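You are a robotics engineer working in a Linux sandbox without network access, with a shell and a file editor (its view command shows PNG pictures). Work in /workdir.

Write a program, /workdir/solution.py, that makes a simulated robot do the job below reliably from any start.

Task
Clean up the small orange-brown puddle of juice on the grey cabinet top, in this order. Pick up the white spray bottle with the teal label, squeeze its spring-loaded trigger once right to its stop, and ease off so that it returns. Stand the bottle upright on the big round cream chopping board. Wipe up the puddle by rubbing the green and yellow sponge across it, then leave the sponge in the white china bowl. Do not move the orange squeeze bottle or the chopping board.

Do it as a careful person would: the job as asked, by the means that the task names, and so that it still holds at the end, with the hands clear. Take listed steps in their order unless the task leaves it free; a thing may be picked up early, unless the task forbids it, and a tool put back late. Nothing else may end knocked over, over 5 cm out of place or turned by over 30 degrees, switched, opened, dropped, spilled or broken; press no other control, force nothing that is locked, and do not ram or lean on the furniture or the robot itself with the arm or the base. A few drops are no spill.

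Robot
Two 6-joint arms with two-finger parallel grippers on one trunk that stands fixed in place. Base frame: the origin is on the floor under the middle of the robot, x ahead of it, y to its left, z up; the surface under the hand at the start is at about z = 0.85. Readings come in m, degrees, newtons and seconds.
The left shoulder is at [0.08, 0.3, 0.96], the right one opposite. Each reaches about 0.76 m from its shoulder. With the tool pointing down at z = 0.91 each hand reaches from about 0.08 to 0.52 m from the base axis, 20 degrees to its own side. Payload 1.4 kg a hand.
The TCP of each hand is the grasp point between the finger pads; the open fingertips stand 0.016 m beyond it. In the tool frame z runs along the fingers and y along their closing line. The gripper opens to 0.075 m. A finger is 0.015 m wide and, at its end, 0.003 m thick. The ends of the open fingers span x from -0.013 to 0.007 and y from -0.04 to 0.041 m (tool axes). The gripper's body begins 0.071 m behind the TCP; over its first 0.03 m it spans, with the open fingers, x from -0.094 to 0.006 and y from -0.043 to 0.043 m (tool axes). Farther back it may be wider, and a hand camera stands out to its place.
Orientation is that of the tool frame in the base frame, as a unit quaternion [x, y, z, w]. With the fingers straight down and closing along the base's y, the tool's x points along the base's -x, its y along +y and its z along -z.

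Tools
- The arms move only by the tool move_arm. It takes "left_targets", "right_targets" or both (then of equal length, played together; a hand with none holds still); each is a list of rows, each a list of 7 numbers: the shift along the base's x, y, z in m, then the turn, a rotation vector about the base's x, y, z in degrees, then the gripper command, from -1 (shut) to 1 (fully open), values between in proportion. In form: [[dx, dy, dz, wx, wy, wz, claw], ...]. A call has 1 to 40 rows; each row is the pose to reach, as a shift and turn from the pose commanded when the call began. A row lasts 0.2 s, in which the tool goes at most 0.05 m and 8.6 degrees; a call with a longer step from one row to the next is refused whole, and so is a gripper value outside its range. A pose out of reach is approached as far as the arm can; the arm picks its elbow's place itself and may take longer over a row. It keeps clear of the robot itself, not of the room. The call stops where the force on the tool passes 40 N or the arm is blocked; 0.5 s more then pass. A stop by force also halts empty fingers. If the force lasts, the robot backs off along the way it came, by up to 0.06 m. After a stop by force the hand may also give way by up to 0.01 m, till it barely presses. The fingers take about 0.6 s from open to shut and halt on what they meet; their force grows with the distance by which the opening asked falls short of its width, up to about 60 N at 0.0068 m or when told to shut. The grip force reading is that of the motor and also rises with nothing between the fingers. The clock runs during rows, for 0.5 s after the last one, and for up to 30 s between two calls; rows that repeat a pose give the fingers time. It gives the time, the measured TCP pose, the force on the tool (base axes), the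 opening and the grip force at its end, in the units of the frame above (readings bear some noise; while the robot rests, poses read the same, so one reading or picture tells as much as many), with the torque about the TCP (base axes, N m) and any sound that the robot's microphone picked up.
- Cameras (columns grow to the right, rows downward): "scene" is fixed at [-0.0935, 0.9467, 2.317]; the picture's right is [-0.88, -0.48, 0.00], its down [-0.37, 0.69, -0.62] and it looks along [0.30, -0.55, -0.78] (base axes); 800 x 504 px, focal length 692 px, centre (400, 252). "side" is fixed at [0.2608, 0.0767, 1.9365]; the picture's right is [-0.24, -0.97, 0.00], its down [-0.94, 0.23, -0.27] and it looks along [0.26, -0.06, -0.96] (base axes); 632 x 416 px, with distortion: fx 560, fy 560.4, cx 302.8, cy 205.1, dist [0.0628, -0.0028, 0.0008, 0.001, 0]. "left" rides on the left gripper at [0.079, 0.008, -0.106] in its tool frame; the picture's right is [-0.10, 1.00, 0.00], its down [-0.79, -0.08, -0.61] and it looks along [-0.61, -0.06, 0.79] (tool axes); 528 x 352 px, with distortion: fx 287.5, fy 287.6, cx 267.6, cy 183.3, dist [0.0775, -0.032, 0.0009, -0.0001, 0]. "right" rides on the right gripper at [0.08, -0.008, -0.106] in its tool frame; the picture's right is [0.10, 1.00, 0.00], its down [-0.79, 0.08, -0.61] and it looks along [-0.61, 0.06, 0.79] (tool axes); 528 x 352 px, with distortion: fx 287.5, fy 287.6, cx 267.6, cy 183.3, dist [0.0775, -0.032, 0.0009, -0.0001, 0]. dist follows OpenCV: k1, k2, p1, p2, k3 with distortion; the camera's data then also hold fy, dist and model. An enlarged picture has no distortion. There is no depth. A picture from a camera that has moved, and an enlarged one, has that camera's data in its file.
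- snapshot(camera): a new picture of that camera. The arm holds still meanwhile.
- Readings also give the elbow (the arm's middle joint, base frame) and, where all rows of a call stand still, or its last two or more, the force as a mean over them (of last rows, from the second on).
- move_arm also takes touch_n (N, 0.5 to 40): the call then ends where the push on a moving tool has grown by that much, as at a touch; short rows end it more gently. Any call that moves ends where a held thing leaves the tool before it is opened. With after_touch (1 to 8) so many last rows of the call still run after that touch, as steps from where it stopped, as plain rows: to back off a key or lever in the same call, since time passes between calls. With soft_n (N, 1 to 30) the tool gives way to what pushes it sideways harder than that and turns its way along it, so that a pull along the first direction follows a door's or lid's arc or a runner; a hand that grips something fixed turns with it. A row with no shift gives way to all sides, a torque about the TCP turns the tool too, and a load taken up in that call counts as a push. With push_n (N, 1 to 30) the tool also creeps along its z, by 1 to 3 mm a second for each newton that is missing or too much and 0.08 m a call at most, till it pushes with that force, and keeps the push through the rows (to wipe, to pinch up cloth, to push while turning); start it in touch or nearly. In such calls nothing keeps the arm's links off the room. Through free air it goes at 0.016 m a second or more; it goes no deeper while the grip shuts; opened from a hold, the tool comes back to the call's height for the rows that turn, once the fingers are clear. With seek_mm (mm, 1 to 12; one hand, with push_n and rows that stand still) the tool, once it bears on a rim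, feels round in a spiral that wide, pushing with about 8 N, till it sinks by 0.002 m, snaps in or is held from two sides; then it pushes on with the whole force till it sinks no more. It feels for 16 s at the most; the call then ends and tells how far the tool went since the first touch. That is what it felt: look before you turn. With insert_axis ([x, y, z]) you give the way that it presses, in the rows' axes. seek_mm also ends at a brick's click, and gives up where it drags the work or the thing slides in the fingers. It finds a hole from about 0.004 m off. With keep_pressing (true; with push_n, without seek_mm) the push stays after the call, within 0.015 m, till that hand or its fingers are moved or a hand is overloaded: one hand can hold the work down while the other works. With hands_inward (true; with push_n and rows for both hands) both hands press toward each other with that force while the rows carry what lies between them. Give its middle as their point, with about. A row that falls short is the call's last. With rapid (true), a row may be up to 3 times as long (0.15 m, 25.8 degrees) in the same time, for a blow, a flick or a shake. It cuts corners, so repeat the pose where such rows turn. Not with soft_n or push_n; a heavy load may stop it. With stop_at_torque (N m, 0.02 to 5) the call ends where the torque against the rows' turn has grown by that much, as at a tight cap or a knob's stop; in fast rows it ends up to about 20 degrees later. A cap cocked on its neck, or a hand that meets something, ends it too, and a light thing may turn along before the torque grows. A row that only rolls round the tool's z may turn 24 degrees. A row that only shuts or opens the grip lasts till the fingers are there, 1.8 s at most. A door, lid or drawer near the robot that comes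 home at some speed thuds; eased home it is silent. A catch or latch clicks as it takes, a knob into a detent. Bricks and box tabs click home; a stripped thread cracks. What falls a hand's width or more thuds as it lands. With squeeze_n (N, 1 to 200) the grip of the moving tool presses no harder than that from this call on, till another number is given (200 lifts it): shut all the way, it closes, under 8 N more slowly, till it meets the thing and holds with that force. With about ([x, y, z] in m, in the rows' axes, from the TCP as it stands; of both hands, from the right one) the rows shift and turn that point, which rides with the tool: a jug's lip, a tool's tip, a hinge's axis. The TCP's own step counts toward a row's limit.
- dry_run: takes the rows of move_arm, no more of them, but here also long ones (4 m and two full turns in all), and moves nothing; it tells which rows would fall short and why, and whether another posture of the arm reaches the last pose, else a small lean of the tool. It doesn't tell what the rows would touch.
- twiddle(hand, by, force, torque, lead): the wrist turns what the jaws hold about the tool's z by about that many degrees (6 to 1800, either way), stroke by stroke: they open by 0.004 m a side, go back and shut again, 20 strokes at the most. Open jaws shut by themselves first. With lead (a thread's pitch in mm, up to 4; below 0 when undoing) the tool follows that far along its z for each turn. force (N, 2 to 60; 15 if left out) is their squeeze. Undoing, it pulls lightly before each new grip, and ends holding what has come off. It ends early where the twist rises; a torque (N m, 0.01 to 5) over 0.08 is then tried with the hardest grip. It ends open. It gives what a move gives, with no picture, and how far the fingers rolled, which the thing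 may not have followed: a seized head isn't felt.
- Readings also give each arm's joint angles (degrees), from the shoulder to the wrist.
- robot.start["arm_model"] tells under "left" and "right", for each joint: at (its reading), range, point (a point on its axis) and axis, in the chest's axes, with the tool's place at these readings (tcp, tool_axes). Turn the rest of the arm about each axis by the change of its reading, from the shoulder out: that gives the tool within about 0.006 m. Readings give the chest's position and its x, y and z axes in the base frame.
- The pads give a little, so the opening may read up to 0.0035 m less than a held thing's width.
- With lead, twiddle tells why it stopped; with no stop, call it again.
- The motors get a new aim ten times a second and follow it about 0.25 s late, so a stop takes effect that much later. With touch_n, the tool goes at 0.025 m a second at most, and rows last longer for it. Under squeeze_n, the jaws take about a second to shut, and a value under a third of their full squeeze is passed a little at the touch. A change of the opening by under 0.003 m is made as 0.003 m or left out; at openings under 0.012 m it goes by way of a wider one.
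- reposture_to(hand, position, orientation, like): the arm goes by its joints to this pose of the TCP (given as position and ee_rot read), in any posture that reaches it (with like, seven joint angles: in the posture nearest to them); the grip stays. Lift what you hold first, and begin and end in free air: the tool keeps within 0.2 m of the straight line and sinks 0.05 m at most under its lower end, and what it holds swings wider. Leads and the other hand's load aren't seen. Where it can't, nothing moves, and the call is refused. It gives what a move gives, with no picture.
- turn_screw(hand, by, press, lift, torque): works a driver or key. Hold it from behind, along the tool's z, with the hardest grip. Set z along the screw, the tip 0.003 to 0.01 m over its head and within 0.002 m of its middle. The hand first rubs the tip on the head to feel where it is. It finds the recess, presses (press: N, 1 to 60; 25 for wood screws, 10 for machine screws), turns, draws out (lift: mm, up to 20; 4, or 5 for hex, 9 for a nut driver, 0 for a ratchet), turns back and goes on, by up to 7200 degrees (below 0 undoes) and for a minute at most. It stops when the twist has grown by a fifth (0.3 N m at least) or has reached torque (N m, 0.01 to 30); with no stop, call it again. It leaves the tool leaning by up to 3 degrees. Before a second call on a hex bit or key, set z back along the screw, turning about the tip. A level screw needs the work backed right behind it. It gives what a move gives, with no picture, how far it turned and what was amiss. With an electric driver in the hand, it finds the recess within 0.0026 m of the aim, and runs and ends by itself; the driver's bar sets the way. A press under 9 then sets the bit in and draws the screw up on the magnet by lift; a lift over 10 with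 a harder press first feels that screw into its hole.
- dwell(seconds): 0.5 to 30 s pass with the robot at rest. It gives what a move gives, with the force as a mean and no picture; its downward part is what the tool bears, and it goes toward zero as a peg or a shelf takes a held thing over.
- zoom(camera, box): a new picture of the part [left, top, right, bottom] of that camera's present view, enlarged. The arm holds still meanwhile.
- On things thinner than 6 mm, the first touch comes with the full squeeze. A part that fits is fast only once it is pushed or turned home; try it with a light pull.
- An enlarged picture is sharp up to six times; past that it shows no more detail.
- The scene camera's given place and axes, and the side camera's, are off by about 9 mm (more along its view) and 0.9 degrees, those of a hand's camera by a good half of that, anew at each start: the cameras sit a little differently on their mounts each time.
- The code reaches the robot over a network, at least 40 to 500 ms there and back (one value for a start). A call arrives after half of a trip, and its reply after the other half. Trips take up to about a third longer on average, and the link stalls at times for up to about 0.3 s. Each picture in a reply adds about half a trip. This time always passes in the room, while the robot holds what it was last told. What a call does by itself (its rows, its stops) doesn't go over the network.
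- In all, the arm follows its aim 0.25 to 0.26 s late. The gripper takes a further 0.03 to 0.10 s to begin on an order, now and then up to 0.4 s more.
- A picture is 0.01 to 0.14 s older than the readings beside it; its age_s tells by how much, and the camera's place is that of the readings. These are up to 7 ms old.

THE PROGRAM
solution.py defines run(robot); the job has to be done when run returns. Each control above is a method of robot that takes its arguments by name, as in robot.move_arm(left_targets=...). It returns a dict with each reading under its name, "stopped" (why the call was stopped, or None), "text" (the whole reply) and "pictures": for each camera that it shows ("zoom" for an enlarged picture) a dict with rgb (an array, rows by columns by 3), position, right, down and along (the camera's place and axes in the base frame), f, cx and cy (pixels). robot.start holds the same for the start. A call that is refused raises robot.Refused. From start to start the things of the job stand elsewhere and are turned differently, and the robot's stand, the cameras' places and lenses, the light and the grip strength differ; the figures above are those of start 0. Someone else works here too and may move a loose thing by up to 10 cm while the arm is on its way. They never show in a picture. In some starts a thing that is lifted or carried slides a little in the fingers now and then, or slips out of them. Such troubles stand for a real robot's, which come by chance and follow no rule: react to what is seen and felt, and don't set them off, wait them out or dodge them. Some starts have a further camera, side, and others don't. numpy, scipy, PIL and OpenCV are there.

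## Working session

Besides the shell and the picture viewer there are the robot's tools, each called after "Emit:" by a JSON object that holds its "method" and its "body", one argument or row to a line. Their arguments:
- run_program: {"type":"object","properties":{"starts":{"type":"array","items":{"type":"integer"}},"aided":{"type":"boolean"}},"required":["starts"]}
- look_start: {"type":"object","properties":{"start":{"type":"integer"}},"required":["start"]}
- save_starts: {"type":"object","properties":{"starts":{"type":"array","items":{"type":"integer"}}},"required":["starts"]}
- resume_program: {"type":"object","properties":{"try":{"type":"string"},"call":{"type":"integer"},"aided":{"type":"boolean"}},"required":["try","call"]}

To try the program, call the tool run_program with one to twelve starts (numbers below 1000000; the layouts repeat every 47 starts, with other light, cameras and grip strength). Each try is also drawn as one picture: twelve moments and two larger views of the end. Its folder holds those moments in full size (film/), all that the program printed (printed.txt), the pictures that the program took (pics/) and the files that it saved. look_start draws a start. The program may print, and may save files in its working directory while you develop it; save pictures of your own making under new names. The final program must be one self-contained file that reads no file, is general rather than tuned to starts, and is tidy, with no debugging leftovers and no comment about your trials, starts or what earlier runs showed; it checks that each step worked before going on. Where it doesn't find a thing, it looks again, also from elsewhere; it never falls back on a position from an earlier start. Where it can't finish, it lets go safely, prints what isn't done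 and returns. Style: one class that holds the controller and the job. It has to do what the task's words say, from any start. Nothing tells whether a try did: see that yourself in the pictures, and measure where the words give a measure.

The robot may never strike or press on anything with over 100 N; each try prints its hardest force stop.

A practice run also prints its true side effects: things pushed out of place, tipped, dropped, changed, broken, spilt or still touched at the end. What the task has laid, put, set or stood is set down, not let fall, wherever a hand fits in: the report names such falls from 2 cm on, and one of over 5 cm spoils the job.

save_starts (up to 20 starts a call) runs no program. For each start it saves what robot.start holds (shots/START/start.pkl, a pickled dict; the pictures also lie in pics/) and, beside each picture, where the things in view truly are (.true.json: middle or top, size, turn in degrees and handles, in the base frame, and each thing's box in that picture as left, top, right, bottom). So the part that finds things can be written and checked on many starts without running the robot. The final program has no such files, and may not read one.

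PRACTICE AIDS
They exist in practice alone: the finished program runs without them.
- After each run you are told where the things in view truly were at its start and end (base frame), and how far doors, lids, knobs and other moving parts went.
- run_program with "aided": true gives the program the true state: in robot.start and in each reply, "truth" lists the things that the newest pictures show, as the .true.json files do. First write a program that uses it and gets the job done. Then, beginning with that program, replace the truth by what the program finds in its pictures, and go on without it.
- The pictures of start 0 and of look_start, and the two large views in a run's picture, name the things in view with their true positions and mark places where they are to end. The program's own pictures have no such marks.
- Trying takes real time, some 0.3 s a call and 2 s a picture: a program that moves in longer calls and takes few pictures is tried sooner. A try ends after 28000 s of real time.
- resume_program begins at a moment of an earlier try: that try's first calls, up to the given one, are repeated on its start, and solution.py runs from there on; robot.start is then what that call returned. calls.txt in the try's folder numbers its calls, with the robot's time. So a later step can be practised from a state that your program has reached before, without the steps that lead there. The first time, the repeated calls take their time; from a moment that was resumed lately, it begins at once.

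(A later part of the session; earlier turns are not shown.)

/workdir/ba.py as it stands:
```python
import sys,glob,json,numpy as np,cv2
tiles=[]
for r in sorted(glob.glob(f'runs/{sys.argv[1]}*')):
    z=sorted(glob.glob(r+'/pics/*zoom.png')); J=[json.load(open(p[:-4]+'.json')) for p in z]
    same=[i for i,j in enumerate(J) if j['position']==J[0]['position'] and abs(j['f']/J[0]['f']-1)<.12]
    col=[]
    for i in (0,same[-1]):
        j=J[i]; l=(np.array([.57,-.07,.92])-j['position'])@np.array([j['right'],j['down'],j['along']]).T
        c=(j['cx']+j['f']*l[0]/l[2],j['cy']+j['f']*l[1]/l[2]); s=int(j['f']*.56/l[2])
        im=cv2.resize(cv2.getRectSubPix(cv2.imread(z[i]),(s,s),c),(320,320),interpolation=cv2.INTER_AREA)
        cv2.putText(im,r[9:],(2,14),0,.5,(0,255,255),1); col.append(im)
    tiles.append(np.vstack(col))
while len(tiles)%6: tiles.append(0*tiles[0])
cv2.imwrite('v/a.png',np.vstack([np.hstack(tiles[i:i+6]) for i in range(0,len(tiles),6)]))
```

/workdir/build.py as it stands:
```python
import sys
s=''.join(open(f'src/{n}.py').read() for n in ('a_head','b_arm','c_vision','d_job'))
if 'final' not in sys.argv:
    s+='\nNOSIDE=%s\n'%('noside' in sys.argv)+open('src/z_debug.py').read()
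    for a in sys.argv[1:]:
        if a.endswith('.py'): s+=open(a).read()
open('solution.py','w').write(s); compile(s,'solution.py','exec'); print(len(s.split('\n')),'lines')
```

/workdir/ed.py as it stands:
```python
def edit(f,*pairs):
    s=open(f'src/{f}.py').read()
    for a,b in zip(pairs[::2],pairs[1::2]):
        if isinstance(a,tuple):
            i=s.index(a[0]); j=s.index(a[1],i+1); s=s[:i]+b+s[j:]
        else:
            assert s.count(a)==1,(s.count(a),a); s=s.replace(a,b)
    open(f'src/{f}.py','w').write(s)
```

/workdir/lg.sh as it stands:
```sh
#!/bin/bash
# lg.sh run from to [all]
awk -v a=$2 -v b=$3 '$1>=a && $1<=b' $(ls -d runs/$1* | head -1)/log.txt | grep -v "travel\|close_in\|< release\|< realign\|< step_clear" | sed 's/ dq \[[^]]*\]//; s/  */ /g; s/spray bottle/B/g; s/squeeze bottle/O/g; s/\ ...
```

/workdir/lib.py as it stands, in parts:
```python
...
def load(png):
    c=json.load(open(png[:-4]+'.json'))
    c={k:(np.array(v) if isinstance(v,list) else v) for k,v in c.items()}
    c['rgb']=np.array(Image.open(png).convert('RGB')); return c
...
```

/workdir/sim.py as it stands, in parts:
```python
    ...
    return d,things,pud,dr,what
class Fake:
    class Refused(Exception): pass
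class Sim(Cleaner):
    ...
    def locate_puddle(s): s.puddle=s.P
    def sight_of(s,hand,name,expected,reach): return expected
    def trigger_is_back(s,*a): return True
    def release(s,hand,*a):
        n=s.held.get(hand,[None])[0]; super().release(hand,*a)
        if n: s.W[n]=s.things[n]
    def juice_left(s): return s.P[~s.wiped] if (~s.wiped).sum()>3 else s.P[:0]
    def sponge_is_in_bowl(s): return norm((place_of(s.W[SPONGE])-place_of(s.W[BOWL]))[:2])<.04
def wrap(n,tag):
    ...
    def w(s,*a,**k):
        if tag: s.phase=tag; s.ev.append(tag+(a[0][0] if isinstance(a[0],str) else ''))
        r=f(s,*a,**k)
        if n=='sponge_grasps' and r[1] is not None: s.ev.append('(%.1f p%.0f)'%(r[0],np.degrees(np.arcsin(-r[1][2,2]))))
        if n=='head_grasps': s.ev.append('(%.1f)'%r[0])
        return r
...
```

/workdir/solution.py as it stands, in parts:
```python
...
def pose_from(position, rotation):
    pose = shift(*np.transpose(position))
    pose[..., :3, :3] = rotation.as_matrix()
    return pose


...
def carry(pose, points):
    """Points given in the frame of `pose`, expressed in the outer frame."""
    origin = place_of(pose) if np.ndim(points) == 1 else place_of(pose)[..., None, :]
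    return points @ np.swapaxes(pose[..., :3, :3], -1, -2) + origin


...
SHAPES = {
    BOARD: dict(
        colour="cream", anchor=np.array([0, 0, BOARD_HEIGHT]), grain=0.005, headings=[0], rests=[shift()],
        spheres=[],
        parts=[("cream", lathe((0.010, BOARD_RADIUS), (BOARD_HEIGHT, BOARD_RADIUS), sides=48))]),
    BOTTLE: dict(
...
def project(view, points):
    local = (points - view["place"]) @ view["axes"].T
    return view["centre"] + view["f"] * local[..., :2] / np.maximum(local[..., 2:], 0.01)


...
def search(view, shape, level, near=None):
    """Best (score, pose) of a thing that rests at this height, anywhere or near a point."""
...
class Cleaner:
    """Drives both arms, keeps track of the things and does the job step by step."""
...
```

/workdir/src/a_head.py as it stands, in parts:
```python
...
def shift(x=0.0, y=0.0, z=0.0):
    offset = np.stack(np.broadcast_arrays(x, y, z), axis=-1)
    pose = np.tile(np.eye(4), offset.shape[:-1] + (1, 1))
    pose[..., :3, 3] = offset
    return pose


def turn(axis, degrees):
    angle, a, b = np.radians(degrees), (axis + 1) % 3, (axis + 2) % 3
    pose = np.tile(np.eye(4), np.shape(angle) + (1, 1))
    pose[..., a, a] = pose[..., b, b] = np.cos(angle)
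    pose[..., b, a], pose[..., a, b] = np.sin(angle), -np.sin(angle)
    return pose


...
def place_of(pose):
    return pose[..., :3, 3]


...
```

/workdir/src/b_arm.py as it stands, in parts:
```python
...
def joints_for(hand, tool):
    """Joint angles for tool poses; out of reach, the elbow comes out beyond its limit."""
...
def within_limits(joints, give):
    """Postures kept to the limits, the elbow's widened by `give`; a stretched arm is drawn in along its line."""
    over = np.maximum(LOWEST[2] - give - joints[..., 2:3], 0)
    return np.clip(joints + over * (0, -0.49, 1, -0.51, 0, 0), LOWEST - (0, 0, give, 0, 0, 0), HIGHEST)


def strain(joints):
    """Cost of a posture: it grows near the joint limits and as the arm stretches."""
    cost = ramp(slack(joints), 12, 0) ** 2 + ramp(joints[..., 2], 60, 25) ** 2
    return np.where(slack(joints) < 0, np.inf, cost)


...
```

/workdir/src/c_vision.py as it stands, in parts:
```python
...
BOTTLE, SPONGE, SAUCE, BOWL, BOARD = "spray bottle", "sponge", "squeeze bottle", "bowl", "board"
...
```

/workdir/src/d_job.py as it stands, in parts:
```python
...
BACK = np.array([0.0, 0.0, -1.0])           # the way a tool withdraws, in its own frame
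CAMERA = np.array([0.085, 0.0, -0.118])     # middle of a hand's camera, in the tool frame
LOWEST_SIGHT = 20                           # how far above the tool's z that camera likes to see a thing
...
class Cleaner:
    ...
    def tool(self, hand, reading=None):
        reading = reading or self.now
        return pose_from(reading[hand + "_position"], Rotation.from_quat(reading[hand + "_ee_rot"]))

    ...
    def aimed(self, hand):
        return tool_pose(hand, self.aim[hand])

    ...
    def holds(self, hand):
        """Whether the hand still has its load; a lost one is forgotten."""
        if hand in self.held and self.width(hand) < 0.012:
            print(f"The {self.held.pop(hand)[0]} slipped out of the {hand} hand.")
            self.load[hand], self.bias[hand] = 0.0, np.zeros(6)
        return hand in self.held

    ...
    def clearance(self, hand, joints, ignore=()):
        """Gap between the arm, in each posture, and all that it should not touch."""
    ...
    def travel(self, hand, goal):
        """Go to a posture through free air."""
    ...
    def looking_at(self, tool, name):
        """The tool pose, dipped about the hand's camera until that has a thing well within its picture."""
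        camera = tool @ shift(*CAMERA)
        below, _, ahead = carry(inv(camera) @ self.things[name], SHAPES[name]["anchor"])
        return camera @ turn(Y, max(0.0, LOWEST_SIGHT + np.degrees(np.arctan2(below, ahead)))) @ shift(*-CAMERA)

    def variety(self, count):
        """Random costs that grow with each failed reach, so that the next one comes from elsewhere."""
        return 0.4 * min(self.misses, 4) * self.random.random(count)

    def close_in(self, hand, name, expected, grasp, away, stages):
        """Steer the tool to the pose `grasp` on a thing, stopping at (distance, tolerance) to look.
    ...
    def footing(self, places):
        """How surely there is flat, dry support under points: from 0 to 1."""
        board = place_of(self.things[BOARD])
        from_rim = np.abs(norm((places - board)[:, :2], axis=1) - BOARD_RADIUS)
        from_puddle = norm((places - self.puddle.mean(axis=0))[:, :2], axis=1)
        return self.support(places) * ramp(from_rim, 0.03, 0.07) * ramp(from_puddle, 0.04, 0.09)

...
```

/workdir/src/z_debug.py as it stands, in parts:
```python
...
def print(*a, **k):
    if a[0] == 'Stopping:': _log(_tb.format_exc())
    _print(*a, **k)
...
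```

```bash
cd /workdir && python ba.py 040 && awk '{printf "%s:%s%s ", $1, $2, substr($4,1,1)}' runs/040_start120/calls.txt; echo; ls runs/040_start120/pics/*.png | xargs -n1 basename | tr '\n' ' ' | sed 's/.png//g'
```

```text
1:15.5m 2:18.6m 3:18.9s 4:22.6m 5:25.8m 6:26.1s 7:27.4z 8:28.0z 9:42.6z 10:43.6z 11:44.2z 12:44.7z 13:45.7z 14:48.9m 15:49.2z 16:50.1s 17:52.5m 18:52.9s 19:56.2m 20:56.5s 21:58.4m 22:61.7m 23:62.0s 24:65.8m 25:66.2s 26:67.6m 27:67.9s 28:68.7s 29:70.0m 30:70.4s 31:71.1s 32:72.4m 33:72.8s 34:73.5s 35:74.8m 36:75.2s 37:75.8s 38:77.3m 39:77.7s 40:78.4s 41:79.7m 42:80.0s 43:80.8s 44:82.1m 45:82.4s 46:83.1s 47:84.5m 48:84.8s 49:85.5s 50:86.8m 51:87.1s 52:87.8s 53:89.1m 54:89.5s 55:90.1s 56:91.6m 57:92.0s 58:92.7s 59:94.0m 60:94.4s 61:95.0s 62:98.8m 63:99.1s 64:101.5m 65:102.0s 66:103.3m 67:104.5m 68:104.9s 69:107.1m 70:108.6m 71:111.6m 72:112.0s 73:115.8m 74:116.1s 75:121.3m 76:121.6z 77:125.9m 78:128.2m 79:129.8m 80:132.5m 81:132.8z 82:136.8m 83:137.1z 84:138.0z 85:138.6z 86:142.2m 87:142.5z 88:143.2s 89:144.9m 90:145.2s 91:147.6m 92:148.9m 93:149.2s 94:153.9m 95:156.2m 96:159.6m 97:161.4m 98:162.7m 99:171.6m 100:180.4m 101:182.3m 102:183.5m 103:185.2m 104:189.0m 105:189.3z 106:189.9z 107:195.9m 108:196.2z 109:197.0z 110:200.2m 111:201.7m 112:203.1m 113:205.2m 114:209.2m 115:209.6z 116:210.3z 117:210.9z 
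000_left 000_right 000_scene 000_side 004_left 008_right 009_zoom 010_zoom 012_zoom 014_zoom 015_zoom 016_zoom 017_zoom 020_zoom 021_right 023_right 026_right 030_right 032_left 035_right 036_left 038_right 039_left 041_right 043_left 045_right 046_left 048_right 049_left 052_right 053_left 055_right 056_left 059_right 060_left 062_right 063_left 065_right 066_left 069_right 070_left 072_right 073_left 076_left 078_left 082_left 087_left 089_right 092_zoom 098_zoom 101_zoom 102_zoom 103_zoom 105_zoom 106_right 109_right 112_right 128_zoom 129_zoom 132_zoom 133_zoom 140_zoom 141_zoom 142_zoom 
```

View /workdir/v/a.png

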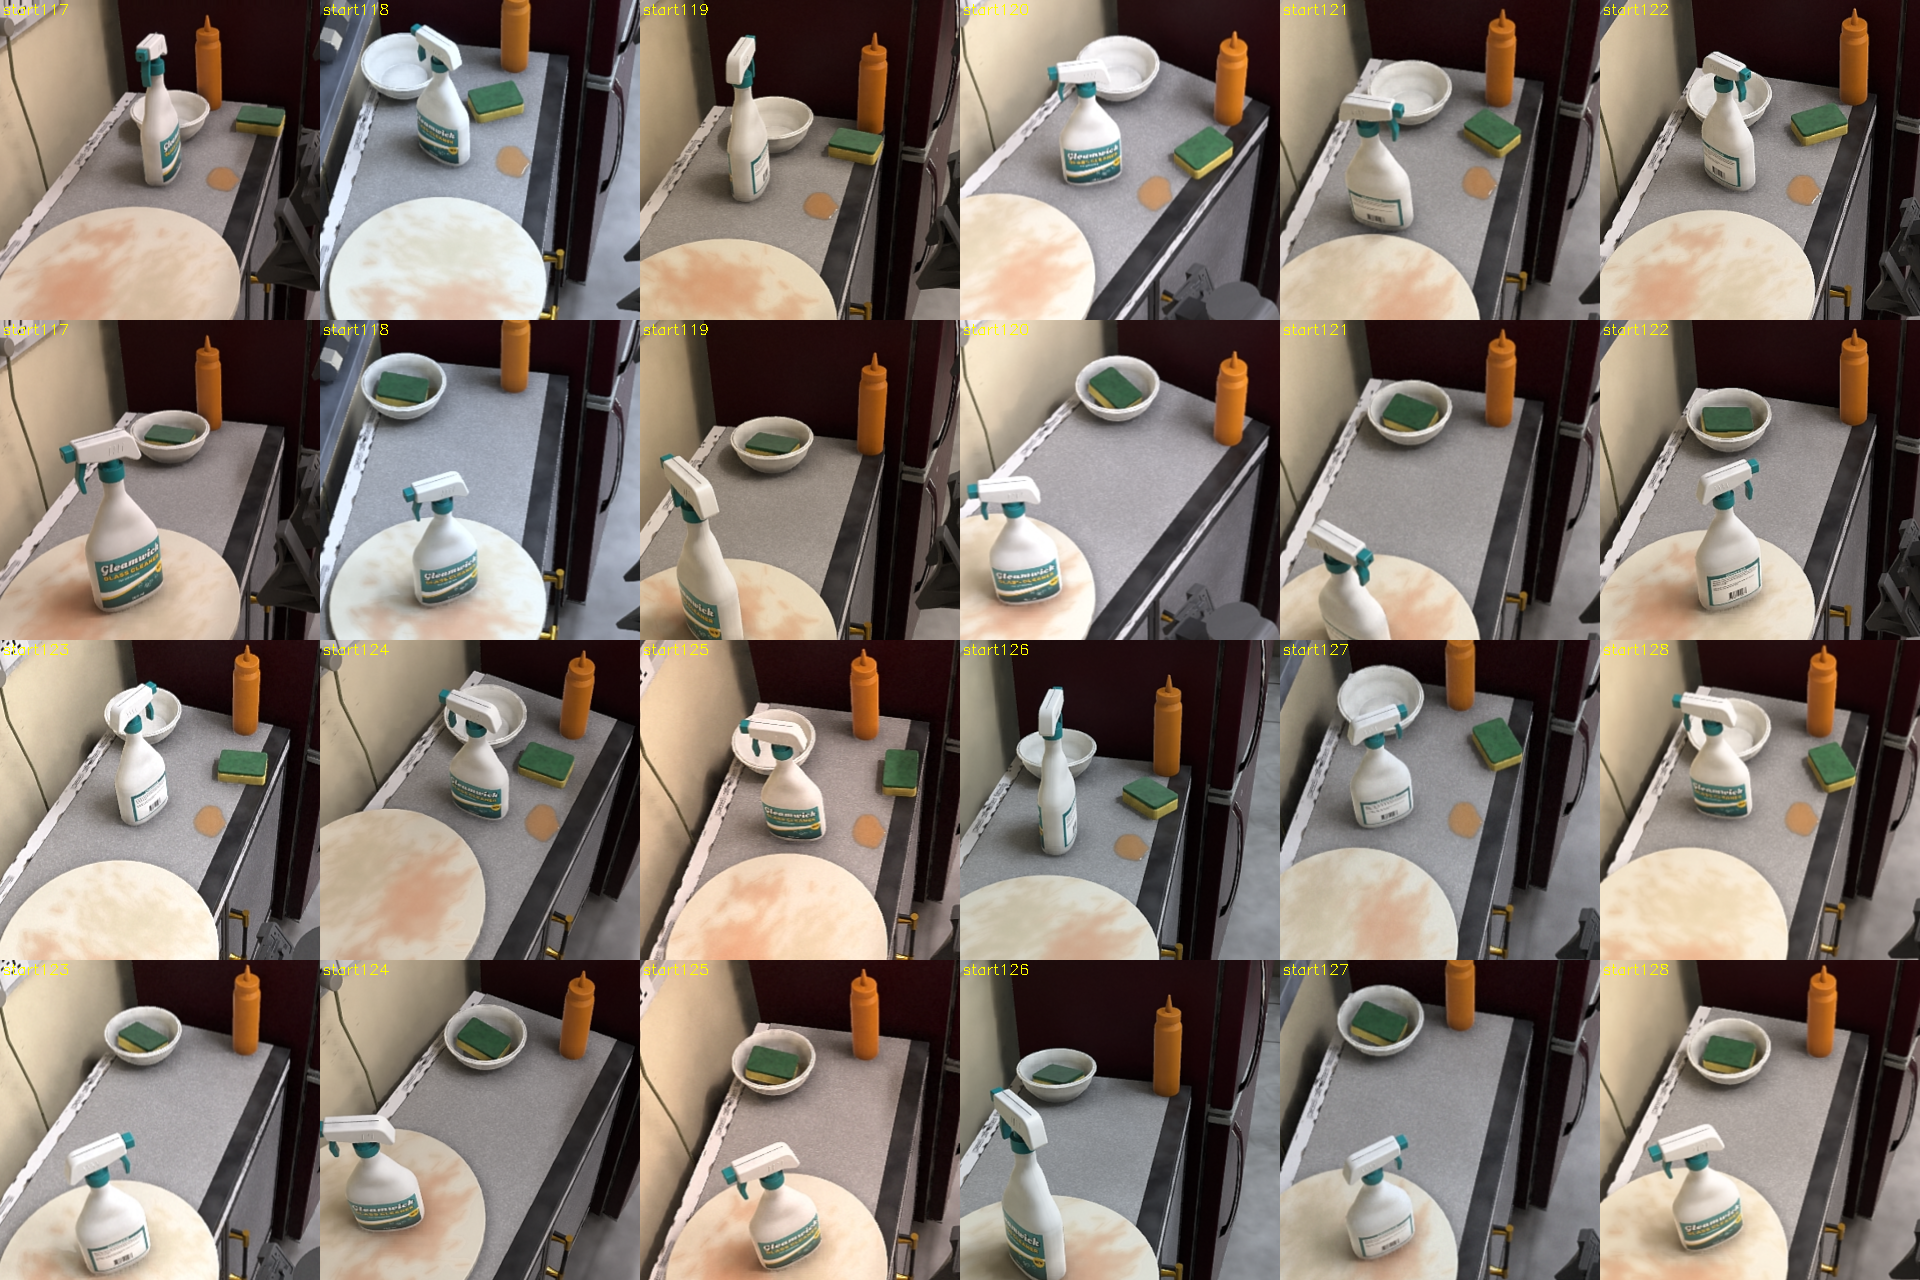

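```bash
cd /workdir && python - <<'E'
import cv2,numpy as np
r='runs/040_start120/pics/'
ims=[cv2.imread(r+f'{n}.png') for n in ('032_left','073_left','076_left')]
cv2.imwrite('v/b.png',np.hstack(ims))
E
python build.py; ls runs/*/fit_*.pkl | wc -l; ls *.py
```

```text
1670 lines
1592
ba.py
build.py
core0.py
e1.py
ed.py
ends.py
exp.py
lib.py
mkworlds.py
mont.py
moved.py
pinch.py
sim.py
solution.py
specks.py
st1.py
summ.py
t1.py
t2.py
t3.py
t4.py
t5.py
t6.py
t7.py
t8.py
tc.py
tc2.py
tc3.py
tc4.py
tf.py
tg.py
th.py
ti.py
tv.py
tw.py
tw2.py
x1.py
```

View /workdir/v/b.png

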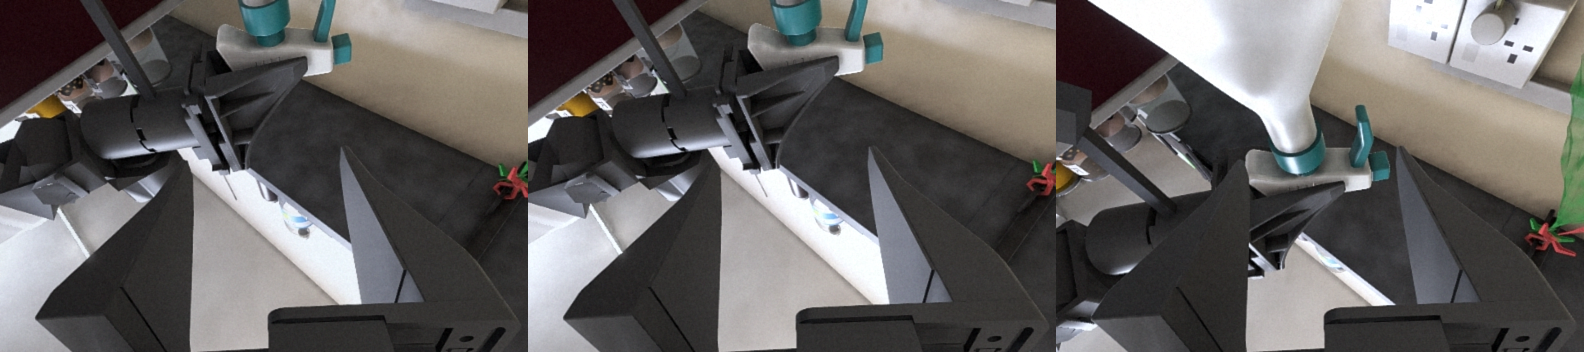

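Emit:
{"method": "run_program", "body": {
  "starts": [120],
  "aided": true
}}

```text
start 120: the program ran to its end; ended at 117 s after 80 calls; force stops 0; side effects: bench sponge was laid on the spill, not wiped over it; picture: runs/041_start120/film.png
truly, at the start (base frame, m): spray bottle middle [0.632, -0.057, 0.985], turned -134.0 degrees; spray bottle trigger middle [0.657, -0.031, 1.075], turned to -0.0 degrees (shut 0.0, open 20.0); chopping board middle [0.643, 0.228, 0.858], turned 176.0 degrees; sponge middle [0.479, -0.198, 0.867]; china bowl middle [0.722, -0.281, 0.878], turned 59.0 degrees; chilli squeeze bottle middle [0.492, -0.315, 0.956], turned 46.0 degrees; cabinet drawer middle [0.549, 0.233, 0.688], slid to 0.0 (shut 0.0, open 0.26); sink scraper middle [0.628, 0.496, 0.859], turned -88.0 degrees; freezer door middle [0.337, -0.665, 1.005], turned to 0.0 degrees (shut 0.0, open 110.0)
truly, at the end (base frame, m): spray bottle middle [0.629, -0.056, 0.985], turned -137.0 degrees; spray bottle trigger middle [0.656, -0.031, 1.075], turned to -0.0 degrees (shut 0.0, open 20.0); chopping board middle [0.643, 0.228, 0.858], turned 176.0 degrees; sponge middle [0.479, -0.198, 0.867]; china bowl middle [0.722, -0.281, 0.878], turned 59.0 degrees; chilli squeeze bottle middle [0.492, -0.315, 0.956], turned 46.0 degrees; spice jar middle [0.463, -0.478, 1.28], turned -118.0 degrees; spice jar middle [0.515, -0.446, 1.278], turned -115.0 degrees; spice jar lid middle [0.463, -0.478, 1.327], turned -118.0 degrees; spice jar lid middle [0.515, -0.446, 1.323], turned -115.0 degrees; spice jar middle [0.442, -0.54, 1.278], turned -132.0 degrees; spice jar lid middle [0.442, -0.54, 1.323], turned -132.0 degrees; spice jar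 middle [0.522, -0.522, 1.28], turned -120.0 degrees; freezer door middle [0.337, -0.665, 1.005], turned to 0.0 degrees (shut 0.0, open 110.0); spice jar middle [0.57, -0.483, 1.284], turned -110.0 degrees
truly, parts that move: spray bottle trigger turns from 0 (shut) to 20 (open) degrees: -0 at the start, -0 to -0 on the way, -0 at the end; cabinet drawer slides from 0 (shut) to 260 (open) mm: 0 at the start, 0 to 0 on the way, 0 at the end; freezer door turns from 0 (shut) to 110 (open) degrees: 0 at the start, 0 to 0 on the way, 0 at the end
Stopping: the spray bottle could not be handled
Not done: squeeze the trigger; see the trigger return; stand the bottle on the board; wipe up the puddle; leave the sponge in the bowl.
```

```bash
cd /workdir && cp old/final_038.py solution.py && ./lg.sh 041_start120 20 31 | cut -c1-170; ./lg.sh 041_start120 80 80 | tail -1; cat > t9.py <<'E'
exec(open('tv.py').read().split("if __name__")[0])
import re,collections
rows=collections.defaultdict(list)
for r in sorted(glob.glob('runs/0[2-9]*')):
    if int(r[5:8])<int(sys.argv[1]) or not os.path.exists(r+'/log.txt'): continue
    ph='';first=False;sc=0
    for l in open(r+'/log.txt'):
        m=re.search(r'> (pick_bottle|squeeze_trigger|stand_on_board|pick_sponge)',l)
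        if m: ph=m[1]; k=-1
        if '> close_in' in l: k=0
        m=re.search(r'track (\S+)',l)
        if m: sc=float(m[1])
        m=re.search(r'^\s*(\d+).*< sight_of (\w+) (.*) = (None|<(\S+) (\S+) (\S+) o (\S+) (\S+) (\S+)>)',l)
        if m:
            f=r+'/fit_%03d.pkl'%int(m[1])
            if not os.path.exists(f): continue
            v,c,p,_=pickle.load(open(f,'rb')); a=SHAPES[m[3]]['anchor']
            e=project(v,carry(p,a)); s=(np.nan,np.nan)
            if m[4]!='None':
                x=list(map(float,m.groups()[4:])); s=project(v,carry(pose_from(x[:3],Rotation.from_euler('ZYX',x[3:],degrees=True)),a))
            rows[ph,min(k,1)].append((*e,*s,sc)); k+=k>=0
for k,v in rows.items():
    v=np.array(v); print(k,len(v),'none',np.isnan(v[:,2]).sum(),'exp row',np.percentile(v[:,1],[0,10,50,100]).round(),'seen row',np.nanpercentile(v[:,3],[0,10,50,100]).round(),'col',np.nanpercentile(v[:,2],[0,100]).round(),'score',np.percentile(v[:,4],[0,5,50]).round(2))
E
sed -i '2s/.*/import re,collections,os,glob/' t9.py; python t9.py 25
```

```text
 20 track .84
 20 < sight_of right B = <.6328 -.0533 .8614 o 43 -1 -1> TRUE [.632, -.057, .985] yaw -134.0 tilt 0 trig -.0 
 20 > realign [-.001 .002 .011]
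 21 . 53.3 r 2 <.6270 -.0513 1.1181 t 42 -4 -1> e [-1 1 1] F6 lag5 w .0238 51.8 
 21 < take_hold right B = True 
 22 . 56.5 r 12 <.6302 -.0525 1.1544 t 42 -2 -1> e [ 2 0 -18] F11 lag108 w .0238 52.0 
 22 < pick_bottle = right 
 22 > squeeze_trigger right
 23 INTOOL B [ 1. -3. 129.] z 1.016 tilt 3
 23 track .82
 23 < sight_of right B = <.6227 -.0594 .8973 o 42 2 -0> TRUE [.628, -.058, 1.016] yaw -138.0 tilt 3 trig -.0 
 23 route gaps .038 .038 .074 .0s
 24 . 60.7 l 13 <.5590 .0326 1.0878 t -46 -15 -0> e [ 0 1 -2] F5 lag4 w .0749 .1 
 25 INTOOL B [ 2. -3. 129.] z 1.017 tilt 3
 25 track .11
 25 < sight_of left B = None TRUE [.628, -.058, 1.017] yaw -138.0 tilt 3 trig -.0 
 26 . 62.4 l 1 <.5590 .0325 1.0879 t -46 -15 -0> e [ 0 1 -2] F5 lag4 w .0749 .0 
 26 < squeeze_trigger = None 
 26 > squeeze_trigger right
 27 INTOOL B [ 1. -3. 129.] z 1.017 tilt 3
 27 track .83
 27 < sight_of right B = <.6233 -.0593 .8986 o 42 2 -0> TRUE [.628, -.058, 1.017] yaw -138.0 tilt 3 trig -.0 
 28 INTOOL B [ 1. -3. 129.] z 1.017 tilt 3
 28 track .11
 28 < sight_of left B = None TRUE [.628, -.058, 1.017] yaw -138.0 tilt 3 trig -.0 
 29 . 64.8 l 1 <.5596 .0322 1.0883 t -46 -15 -0> e [ 1 0 -2] F5 lag3 w .0749 .0 
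 29 < squeeze_trigger = None 
 29 > squeeze_trigger right
 30 INTOOL B [ 1. -3. 129.] z 1.018 tilt 3
 30 track .82
 30 < sight_of right B = <.6230 -.0594 .8989 o 42 2 -0> TRUE [.628, -.058, 1.018] yaw -138.0 tilt 3 trig -.0 
 31 INTOOL B [ 2. -4. 130.] z 1.018 tilt 3
 31 track .11
 31 < sight_of left B = None TRUE [.629, -.058, 1.018] yaw -138.0 tilt 3 trig -.0 
 80 END ['squeeze the trigger', 'see the trigger return', 'stand the bottle on the board', 'wipe up the puddle', 'leave the sponge in the bowl'] mount {left:<-.0002 .0021 .0015 o 0 0 0>,right:<.0012 .
('pick_bottle', 0) 12 none 0 exp row [34. 37. 85. 97.] seen row [ 43.  64. 102. 120.] col [248. 289.] score [0.69 0.71 0.82]
('pick_bottle', 1) 36 none 0 exp row [ 41.  50.  95. 124.] seen row [ 35.  49.  89. 126.] col [243. 295.] score [0.72 0.73 0.77]
('squeeze_trigger', -1) 27 none 0 exp row [ -2.  39.  83. 139.] seen row [ 86.  98. 108. 121.] col [254. 292.] score [0.71 0.73 0.81]
('squeeze_trigger', 0) 27 none 17 exp row [ 96. 100. 107. 111.] seen row [ 44.  54.  74. 101.] col [229. 305.] score [0.11 0.11 0.29]
('squeeze_trigger', 1) 29 none 0 exp row [133. 137. 174. 197.] seen row [131. 136. 172. 203.] col [239. 302.] score [0.65 0.66 0.71]
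('stand_on_board', -1) 12 none 0 exp row [-45.   3.  66. 140.] seen row [ 88.  94. 106. 120.] col [250. 293.] score [0.59 0.67 0.76]
('pick_sponge', 0) 10 none 0 exp row [ 66.  68.  80. 101.] seen row [ 61.  67. 101. 116.] col [234. 319.] score [0.87 0.88 0.92]
('pick_sponge', 1) 29 none 0 exp row [ 68.  91. 148. 175.] seen row [ 66.  87. 143. 170.] col [255. 292.] score [0.86 0.86 0.9 ]
```

```bash
cd /workdir && python - <<'E'
from ed import edit
edit('d_job',
'''LOWEST_SIGHT = 20                           # how far above the tool's z that camera likes to see a thing
''',
'''SIGHT = {BOTTLE: (23, 32), SPONGE: (20, 25)}  # how far above the tool's z it should see a thing, in turn
''',
'''    def looking_at(self, tool, name):
        """The tool pose, dipped about the hand's camera until that has a thing well within its picture."""
        camera = tool @ shift(*CAMERA)
        below, _, ahead = carry(inv(camera) @ self.things[name], SHAPES[name]["anchor"])
        return camera @ turn(Y, max(0.0, LOWEST_SIGHT + np.degrees(np.arctan2(below, ahead)))) @ shift(*-CAMERA)
''',
'''    def looking_at(self, hand, name, pose, tool):
        """Posture for a tool pose, dipped about the hand's camera until that has a thing well within its picture."""
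        camera = tool @ shift(*CAMERA)
        below, _, ahead = carry(inv(camera) @ pose, SHAPES[name]["anchor"])
        dip = max(0.0, SIGHT[name][self.misses % 2] + np.degrees(np.arctan2(below, ahead)))
        return within_limits(joints_for(hand, camera @ turn(Y, dip) @ shift(*-CAMERA)), 0)
''',
'''        seen = self.sight_of(hand, name, expected, 0.05)
''',
'''        seen = self.sight_of(hand, name, expected, 0.05 + 0.015 * min(self.misses, 3))
''',
'''        ready = within_limits(joints_for(hand, self.looking_at(planned @ grasp @ shift(*standoff * away), name)), 0)
''',
'''        ready = self.looking_at(hand, name, planned, planned @ grasp @ shift(*standoff * away))
''',
'''        cost += strain(pinching).max(axis=1) + 2 * (1 - self.footing(place_of(poses)))
''',
'''        cost += strain(pinching).max(axis=1) + 2 * (1 - self.footing(place_of(poses))) + self.variety(len(cost))
''',
'''        ready = station @ pinch @ shift(*0.1 * BACK)
        if not arrived or not self.travel(other, joints_for(other, ready)) or not self.holds(hand):
            return
        seen = self.close_in(other, BOTTLE, station, pinch, BACK, [(0.04, 0.004), (0.0, 0.003)])
''',
'''        hanging = shift(*place_of(self.tool(hand)) - place_of(self.aimed(hand))) @ station
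        ready = hanging @ pinch @ shift(*0.1 * BACK)
        if not (arrived and self.travel(other, self.looking_at(other, BOTTLE, hanging, ready)) and self.holds(hand)):
            return
        seen = self.close_in(other, BOTTLE, hanging, pinch, BACK, [(0.04, 0.004), (0.0, 0.003)])
        self.misses = self.misses + 1 if seen is None else 0
''')
E
nproc
cat > sim2.py <<'E'
"""sim with injected misses and a report of the look postures' clearance"""
import sys
src=open('sim.py').read()
src=src.replace("    def sight_of(s,hand,name,expected,reach): return expected","""    def sight_of(s,hand,name,expected,reach):
        if reach>=.05:
            g=float(s.clearance(hand,s.aim[hand])); c=carry(inv(s.aimed(hand)@shift(*CAMERA))@expected,SHAPES[name]['anchor'])
            s.ev.append('[g%.0f a%.0f]'%(1000*g,-np.degrees(np.arctan2(c[0],c[2]))))
            if s.misses<MISS: return None
        return expected""").replace("class Fake:","MISS=int(sys.argv[1][1:])\nclass Fake:").replace("s.ev.append('(%.1f)'%r[0])","pass").replace("if n=='sponge_grasps' and","if 0 and")
exec(src)
E
(timeout 550 python sim2.py m1 0:10 > /tmp/s0 & timeout 550 python sim2.py m1 10:20 > /tmp/s1 & timeout 550 python sim2.py m1 20:30 > /tmp/s2 & timeout 550 python sim2.py m3 q 0:12 > /tmp/s3 & wait); cat /tmp/s0 /tmp/s1 /tmp/s2 | sed 's/ off.*s / /'; echo; cat /tmp/s3
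```

```text
2
0  PB [g27 a23] PB [g27 a32] SQr [g62 a23] SQr [g45 a32] STr PSr [g39 a20] PSr [g21 a25] Wr IBr gap 0.018 bow@IB 
1  PB [g60 a23] PB [g60 a32] SQr [g64 a23] SQr [g45 a32] STr PSr [g39 a20] PSr [g31 a25] Wr IBr gap 0.022 bow@IB 
2  PB [g46 a23] PB [g41 a32] SQl [g63 a23] SQl [g45 a32] STl PSr [g31 a20] PSr [g23 a25] Wr IBr gap 0.022 squ@PS 
3  PB [g41 a23] PB [g41 a32] SQr [g64 a23] SQr [g45 a32] STr PSr [g37 a20] PSr [g22 a25] Wr IBr gap 0.020 bow@IB 
4  PB [g50 a23] PB [g42 a32] SQr [g64 a23] SQr [g45 a32] STr PSr [g32 a20] PSr [g29 a25] Wr IBr gap 0.011 bow@IB 
5  PB [g59 a23] PB [g59 a32] SQr [g64 a23] SQr [g45 a32] STr PSr [g39 a20] PSr [g31 a25] Wr IBr gap 0.022 bow@IB 
6  PB [g59 a23] PB [g60 a32] SQr [g64 a23] SQr [g45 a32] STr PSr [g35 a20] PSr [g24 a25] Wr IBr gap 0.020 bow@IB 
7  PB [g50 a23] PB [g47 a32] SQr [g64 a23] SQr [g45 a32] STr PSr [g31 a20] PSr [g29 a25] Wr IBr gap 0.020 bow@IB 
8  PB [g49 a23] PB [g46 a32] SQr [g54 a23] SQr [g45 a32] STr PSr [g35 a20] PSr [g24 a25] Wr IBr gap 0.019 bow@IB 
9  PB [g59 a23] PB [g59 a32] SQr [g64 a23] SQr [g45 a32] STr PSr [g24 a20] PSr [g24 a25] Wr IBr gap 0.014 squ@PS 
10  PB [g56 a23] PB [g57 a32] SQl [g45 a23] SQl [g45 a32] STl PSr [g35 a20] PSr [g27 a25] Wr IBr gap 0.016 squ@IB 
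11  PB [g60 a23] PB [g59 a32] SQr [g64 a23] SQr [g45 a32] STr PSr [g25 a20] PSr [g16 a25] Wr IBr gap 0.022 bow@IB 
12  PB [g49 a23] PB [g46 a32] SQr [g64 a23] SQr [g45 a32] STr PSr [g44 a21] PSr [g38 a25] Wr IBr gap 0.019 squ@PS 
13  PB [g59 a23] PB [g59 a32] SQr [g64 a23] SQr [g45 a32] STr PSr [g39 a20] PSr [g31 a25] Wr IBr gap 0.022 bow@IB 
14  PB [g57 a23] PB [g54 a32] SQr [g64 a23] SQr [g45 a32] STr PSr [g35 a20] PSr [g24 a25] Wr IBr gap 0.008 squ@PS 
15  PB [g36 a23] PB [g36 a32] SQr [g64 a23] SQr [g45 a32] STr PSr [g30 a20] PSr [g27 a25] Wr IBr gap 0.020 bow@IB 
16  PB [g60 a23] PB [g59 a32] SQr [g64 a23] SQr [g45 a32] STr PSr [g37 a20] PSr [g27 a25] Wr IBr gap 0.021 bow@IB 
17  PB [g41 a23] PB [g40 a32] SQr [g64 a23] SQr [g45 a32] STr PSr [g45 a21] PSr [g40 a25] Wr IBr gap 0.022 bow@IB 
18  PB [g39 a23] PB [g39 a32] SQr [g63 a23] SQr [g45 a32] STr PSr [g34 a20] PSr [g37 a25] Wr IBr gap 0.015 bow@IB 
19  PB [g56 a23] PB [g57 a32] SQr [g64 a23] SQr [g45 a32] STr PSr [g30 a20] PSr [g21 a25] Wr IBr gap 0.013 squ@IB 
20  PB [g48 a23] PB [g45 a32] SQl [g64 a23] SQl [g45 a32] STl PSr [g37 a20] PSr [g22 a25] Wr IBr gap 0.018 bow@IB 
21  PB [g50 a23] PB [g47 a32] SQr [g64 a23] SQr [g45 a32] STr PSr [g39 a20] PSr [g31 a25] Wr IBr gap 0.022 bow@IB 
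22  PB [g26 a23] PB [g26 a32] SQr [g69 a23] SQr [g45 a32] STr PSr [g41 a20] PSr [g33 a25] Wr IBr gap 0.021 bow@IB 
23  PB [g40 a23] PB [g36 a32] SQr [g64 a23] SQr [g45 a32] STr PSr [g39 a20] PSr [g21 a25] Wr IBr gap 0.021 bow@IB 
24  PB [g58 a23] PB [g59 a32] SQr [g64 a23] SQr [g45 a32] STr PSr [g31 a20] PSr [g33 a25] Wr IBr gap 0.023 bow@IB 
25  PB [g56 a23] PB [g57 a32] SQl [g64 a23] SQl [g45 a32] STl PSr [g29 a20] PSr [g22 a25] Wr IBr gap 0.016 squ@PS 
26  PB [g39 a23] PB [g57 a32] SQr [g64 a23] SQr [g45 a32] STr PSr [g25 a20] PSr [g22 a25] Wr IBr gap 0.022 squ@PS 
27  PB [g49 a23] PB [g48 a32] SQl [g38 a23] SQl [g45 a32] STl PSr [g35 a20] PSr [g24 a25] Wr IBr gap 0.020 bow@IB 
28  PB [g48 a23] PB [g46 a32] SQr [g64 a23] SQr [g45 a32] STr PSr [g29 a20] PSr [g26 a25] Wr IBr gap 0.021 bow@IB 
29  PB [g28 a23] PB [g34 a32] SQr [g64 a23] SQr [g45 a32] STr PSr [g39 a20] PSr [g21 a25] Wr IBr gap 0.020 bow@IB 
```

```bash
cd /workdir && python build.py && grep -n "SIGHT\|hanging" solution.py | cut -c1-140
```

```text
1673 lines
652:SIGHT = {BOTTLE: (23, 32), SPONGE: (20, 25)}  # how far above the tool's z it should see a thing, in turn
1074:        dip = max(0.0, SIGHT[name][self.misses % 2] + np.degrees(np.arctan2(below, ahead)))
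1286:        hanging = shift(*place_of(self.tool(hand)) - place_of(self.aimed(hand))) @ station
1287:        ready = hanging @ pinch @ shift(*0.1 * BACK)
1288:        if not (arrived and self.travel(other, self.looking_at(other, BOTTLE, hanging, ready)) and self.holds(hand)):
1290:        seen = self.close_in(other, BOTTLE, hanging, pinch, BACK, [(0.04, 0.004), (0.0, 0.003)])
```

Emit:
{"method": "run_program", "body": {
  "starts": [120,99,44],
  "aided": true
}}

```text
start 120: the program ran to its end; ended at 179 s after 81 calls; force stops 0; side effects: none; picture: runs/042_start120/film.png
truly, at the start (base frame, m): spray bottle middle [0.632, -0.057, 0.985], turned -134.0 degrees; spray bottle trigger middle [0.657, -0.031, 1.075], turned to -0.0 degrees (shut 0.0, open 20.0); chopping board middle [0.643, 0.228, 0.858], turned 176.0 degrees; sponge middle [0.479, -0.198, 0.867]; china bowl middle [0.722, -0.281, 0.878], turned 59.0 degrees; chilli squeeze bottle middle [0.492, -0.315, 0.956], turned 46.0 degrees; cabinet drawer middle [0.549, 0.233, 0.688], slid to 0.0 (shut 0.0, open 0.26); sink scraper middle [0.628, 0.496, 0.859], turned -88.0 degrees; freezer door middle [0.337, -0.665, 1.005], turned to 0.0 degrees (shut 0.0, open 110.0)
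truly, at the end (base frame, m): spray bottle middle [0.589, 0.176, 1.001], turned -138.0 degrees; spray bottle trigger middle [0.616, 0.201, 1.092], turned to -0.0 degrees (shut 0.0, open 20.0); chopping board middle [0.643, 0.228, 0.858], turned 176.0 degrees; sponge middle [0.728, -0.279, 0.877]; china bowl middle [0.722, -0.281, 0.878], turned 59.0 degrees; chilli squeeze bottle middle [0.492, -0.315, 0.956], turned 46.0 degrees; spice jar middle [0.463, -0.478, 1.28], turned -118.0 degrees; spice jar middle [0.515, -0.446, 1.278], turned -115.0 degrees; spice jar lid middle [0.463, -0.478, 1.327], turned -118.0 degrees; spice jar lid middle [0.515, -0.446, 1.323], turned -115.0 degrees; spice jar middle [0.442, -0.54, 1.278], turned -132.0 degrees; spice jar lid middle [0.442, -0.54, 1.323], turned -132.0 degrees; spice jar middle [0.522, -0.522, 1.28], turned -120.0 degrees; spice jar middle [0.57, -0.483, 1.284], turned -110.0 degrees; freezer door middle [0.337, -0.665, 1.005], turned to 0.0 degrees (shut 0.0, open 110.0)
truly, parts that move: spray bottle trigger turns from 0 (shut) to 20 (open) degrees: -0 at the start, -0 to 20 on the way, -0 at the end; cabinet drawer slides from 0 (shut) to 260 (open) mm: 0 at the start, 0 to 0 on the way, 0 at the end; freezer door turns from 0 (shut) to 110 (open) degrees: 0 at the start, 0 to 0 on the way, 0 at the end; tall cabinet door turns from 0 (shut) to 88 (open) degrees: 0 at the start, 0 to 0 on the way, 0 at the end
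The job is done.

start 99: the program ran to its end; ended at 183 s after 90 calls; force stops 0; side effects: none; picture: runs/042_start99/film.png
truly, at the start (base frame, m): spray bottle middle [0.686, -0.057, 0.985], turned -153.0 degrees; spray bottle trigger middle [0.719, -0.041, 1.075], turned to -0.0 degrees (shut 0.0, open 20.0); chopping board middle [0.669, 0.189, 0.858], turned 88.0 degrees; sponge middle [0.552, -0.219, 0.866]; china bowl middle [0.748, -0.325, 0.878], turned 91.0 degrees; chilli squeeze bottle middle [0.521, -0.358, 0.956], turned 79.0 degrees; cabinet drawer middle [0.599, 0.233, 0.688], slid to 0.0 (shut 0.0, open 0.26); sink scraper middle [0.678, 0.496, 0.859], turned -88.0 degrees; freezer door middle [0.387, -0.665, 1.005], turned to 0.0 degrees (shut 0.0, open 110.0)
truly, at the end (base frame, m): spray bottle middle [0.608, 0.149, 1.001], turned -140.0 degrees; spray bottle trigger middle [0.636, 0.173, 1.092], turned to -0.0 degrees (shut 0.0, open 20.0); chopping board middle [0.669, 0.189, 0.858], turned 89.0 degrees; sponge middle [0.752, -0.327, 0.876]; china bowl middle [0.748, -0.325, 0.878], turned 91.0 degrees; chilli squeeze bottle middle [0.521, -0.358, 0.956], turned 79.0 degrees; spice jar middle [0.513, -0.478, 1.28], turned -118.0 degrees; spice jar middle [0.565, -0.446, 1.278], turned -115.0 degrees; spice jar lid middle [0.513, -0.478, 1.327], turned -118.0 degrees; spice jar middle [0.492, -0.54, 1.278], turned -132.0 degrees; spice jar lid middle [0.565, -0.446, 1.323], turned -115.0 degrees
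truly, parts that move: spray bottle trigger turns from 0 (shut) to 20 (open) degrees: -0 at the start, -0 to 20 on the way, -0 at the end; cabinet drawer slides from 0 (shut) to 260 (open) mm: 0 at the start, 0 to 0 on the way, 0 at the end; freezer door turns from 0 (shut) to 110 (open) degrees: 0 at the start, 0 to 0 on the way, 0 at the end; tall cabinet door turns from 0 (shut) to 88 (open) degrees: 0 at the start, 0 to 0 on the way, 0 at the end
The job is done.

start 44: the program ran to its end; ended at 189 s after 101 calls; force stops 0; side effects: none; picture: runs/042_start44/film.png
truly, at the start (base frame, m): spray bottle middle [0.654, -0.077, 0.985], turned -151.0 degrees; spray bottle trigger middle [0.686, -0.059, 1.075], turned to -0.0 degrees (shut 0.0, open 20.0); chopping board middle [0.68, 0.232, 0.858], turned 177.0 degrees; sponge middle [0.486, -0.247, 0.867]; china bowl middle [0.687, -0.259, 0.878], turned 79.0 degrees; chilli squeeze bottle middle [0.483, -0.353, 0.956], turned -80.0 degrees; cabinet drawer middle [0.549, 0.233, 0.688], slid to 0.0 (shut 0.0, open 0.26); sink scraper middle [0.628, 0.496, 0.859], turned -88.0 degrees; freezer door middle [0.337, -0.665, 1.005], turned to 0.0 degrees (shut 0.0, open 110.0)
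truly, at the end (base frame, m): spray bottle middle [0.629, 0.166, 1.001], turned -137.0 degrees; spray bottle trigger middle [0.655, 0.19, 1.092], turned to -0.0 degrees (shut 0.0, open 20.0); chopping board middle [0.68, 0.232, 0.858], turned 177.0 degrees; sponge middle [0.682, -0.261, 0.875]; china bowl middle [0.685, -0.26, 0.878], turned 81.0 degrees; chilli squeeze bottle middle [0.483, -0.353, 0.956], turned -80.0 degrees; spice jar middle [0.463, -0.478, 1.28], turned -118.0 degrees; spice jar middle [0.515, -0.446, 1.278], turned -115.0 degrees; spice jar lid middle [0.463, -0.478, 1.327], turned -118.0 degrees; spice jar lid middle [0.515, -0.446, 1.323], turned -115.0 degrees; spice jar middle [0.442, -0.54, 1.278], turned -132.0 degrees; freezer door middle [0.337, -0.665, 1.005], turned to 0.0 degrees (shut 0.0, open 110.0); spice jar lid middle [0.442, -0.54, 1.323], turned -132.0 degrees; spice jar middle [0.57, -0.483, 1.284], turned -110.0 degrees
truly, parts that move: spray bottle trigger turns from 0 (shut) to 20 (open) degrees: -0 at the start, -0 to 20 on the way, -0 at the end; cabinet drawer slides from 0 (shut) to 260 (open) mm: 0 at the start, 0 to 0 on the way, 0 at the end; freezer door turns from 0 (shut) to 110 (open) degrees: 0 at the start, 0 to 0 on the way, 0 at the end; tall cabinet door turns from 0 (shut) to 88 (open) degrees: 0 at the start, 0 to 0 on the way, 0 at the end
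The job is done.
```

```bash
cd /workdir && python t9.py 42 | cut -c1-190; grep -H MOVED runs/042*/log.txt | cut -c1-170; grep -n "> \(pick\|squeeze\|stand\|wipe\|put\|release\)" runs/042_start99/log.txt | cut -d: -f2 | cut -c1-30 | tr '\n' ';'; cat >> solution.py <<'E'
_so = Cleaner.sight_of
Cleaner.sight_of = lambda s, hand, name, expected, reach: (lambda r: None if reach >= .05 and s.misses < 2 else r)(_so(s, hand, name, expected, reach))
E
```

```text
('pick_bottle', 0) 3 none 0 exp row [ 99.  99. 101. 108.] seen row [ 62.  75. 125. 153.] col [253. 279.] score [0.72 0.73 0.84]
('pick_bottle', 1) 9 none 0 exp row [ 52.  54.  94. 112.] seen row [ 53.  56.  87. 119.] col [258. 280.] score [0.72 0.73 0.77]
('squeeze_trigger', -1) 3 none 0 exp row [ 13.  26.  80. 138.] seen row [ 92.  95. 107. 121.] col [256. 278.] score [0.76 0.76 0.79]
('squeeze_trigger', 0) 3 none 0 exp row [104. 106. 111. 115.] seen row [ 36.  46.  85. 109.] col [227. 272.] score [0.73 0.73 0.75]
('squeeze_trigger', 1) 9 none 0 exp row [139. 139. 147. 185.] seen row [134. 136. 150. 186.] col [234. 248.] score [0.69 0.7  0.76]
('stand_on_board', -1) 3 none 0 exp row [ 15.  28.  81. 138.] seen row [ 66.  74. 105. 119.] col [258. 276.] score [0.77 0.77 0.78]
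('pick_sponge', 0) 3 none 0 exp row [80. 81. 81. 92.] seen row [ 63.  72. 107. 112.] col [231. 301.] score [0.89 0.9  0.95]
('pick_sponge', 1) 9 none 0 exp row [ 88.  94. 153. 165.] seen row [ 88.  92. 146. 164.] col [255. 272.] score [0.87 0.87 0.88]
runs/042_start44/log.txt: 96   MOVED china bowl [0.687, -0.259, 0.878] 79.0 [0.685, -0.26, 0.878] 81.0 0
runs/042_start99/log.txt: 44  MOVED chopping board [0.669, 0.189, 0.858] 88.0 [0.669, 0.189, 0.858] 89.0 0
 11 > pick_bottle (left,right); 27 > squeeze_trigger right; 40 > stand_on_board right; 44  > release right [ 0  0 -1; 50 > pick_sponge right; 66 > wipe right arr(394, 3) 4; 76 > put_in_bowl right; 83  > release right [-0.975 -;
```

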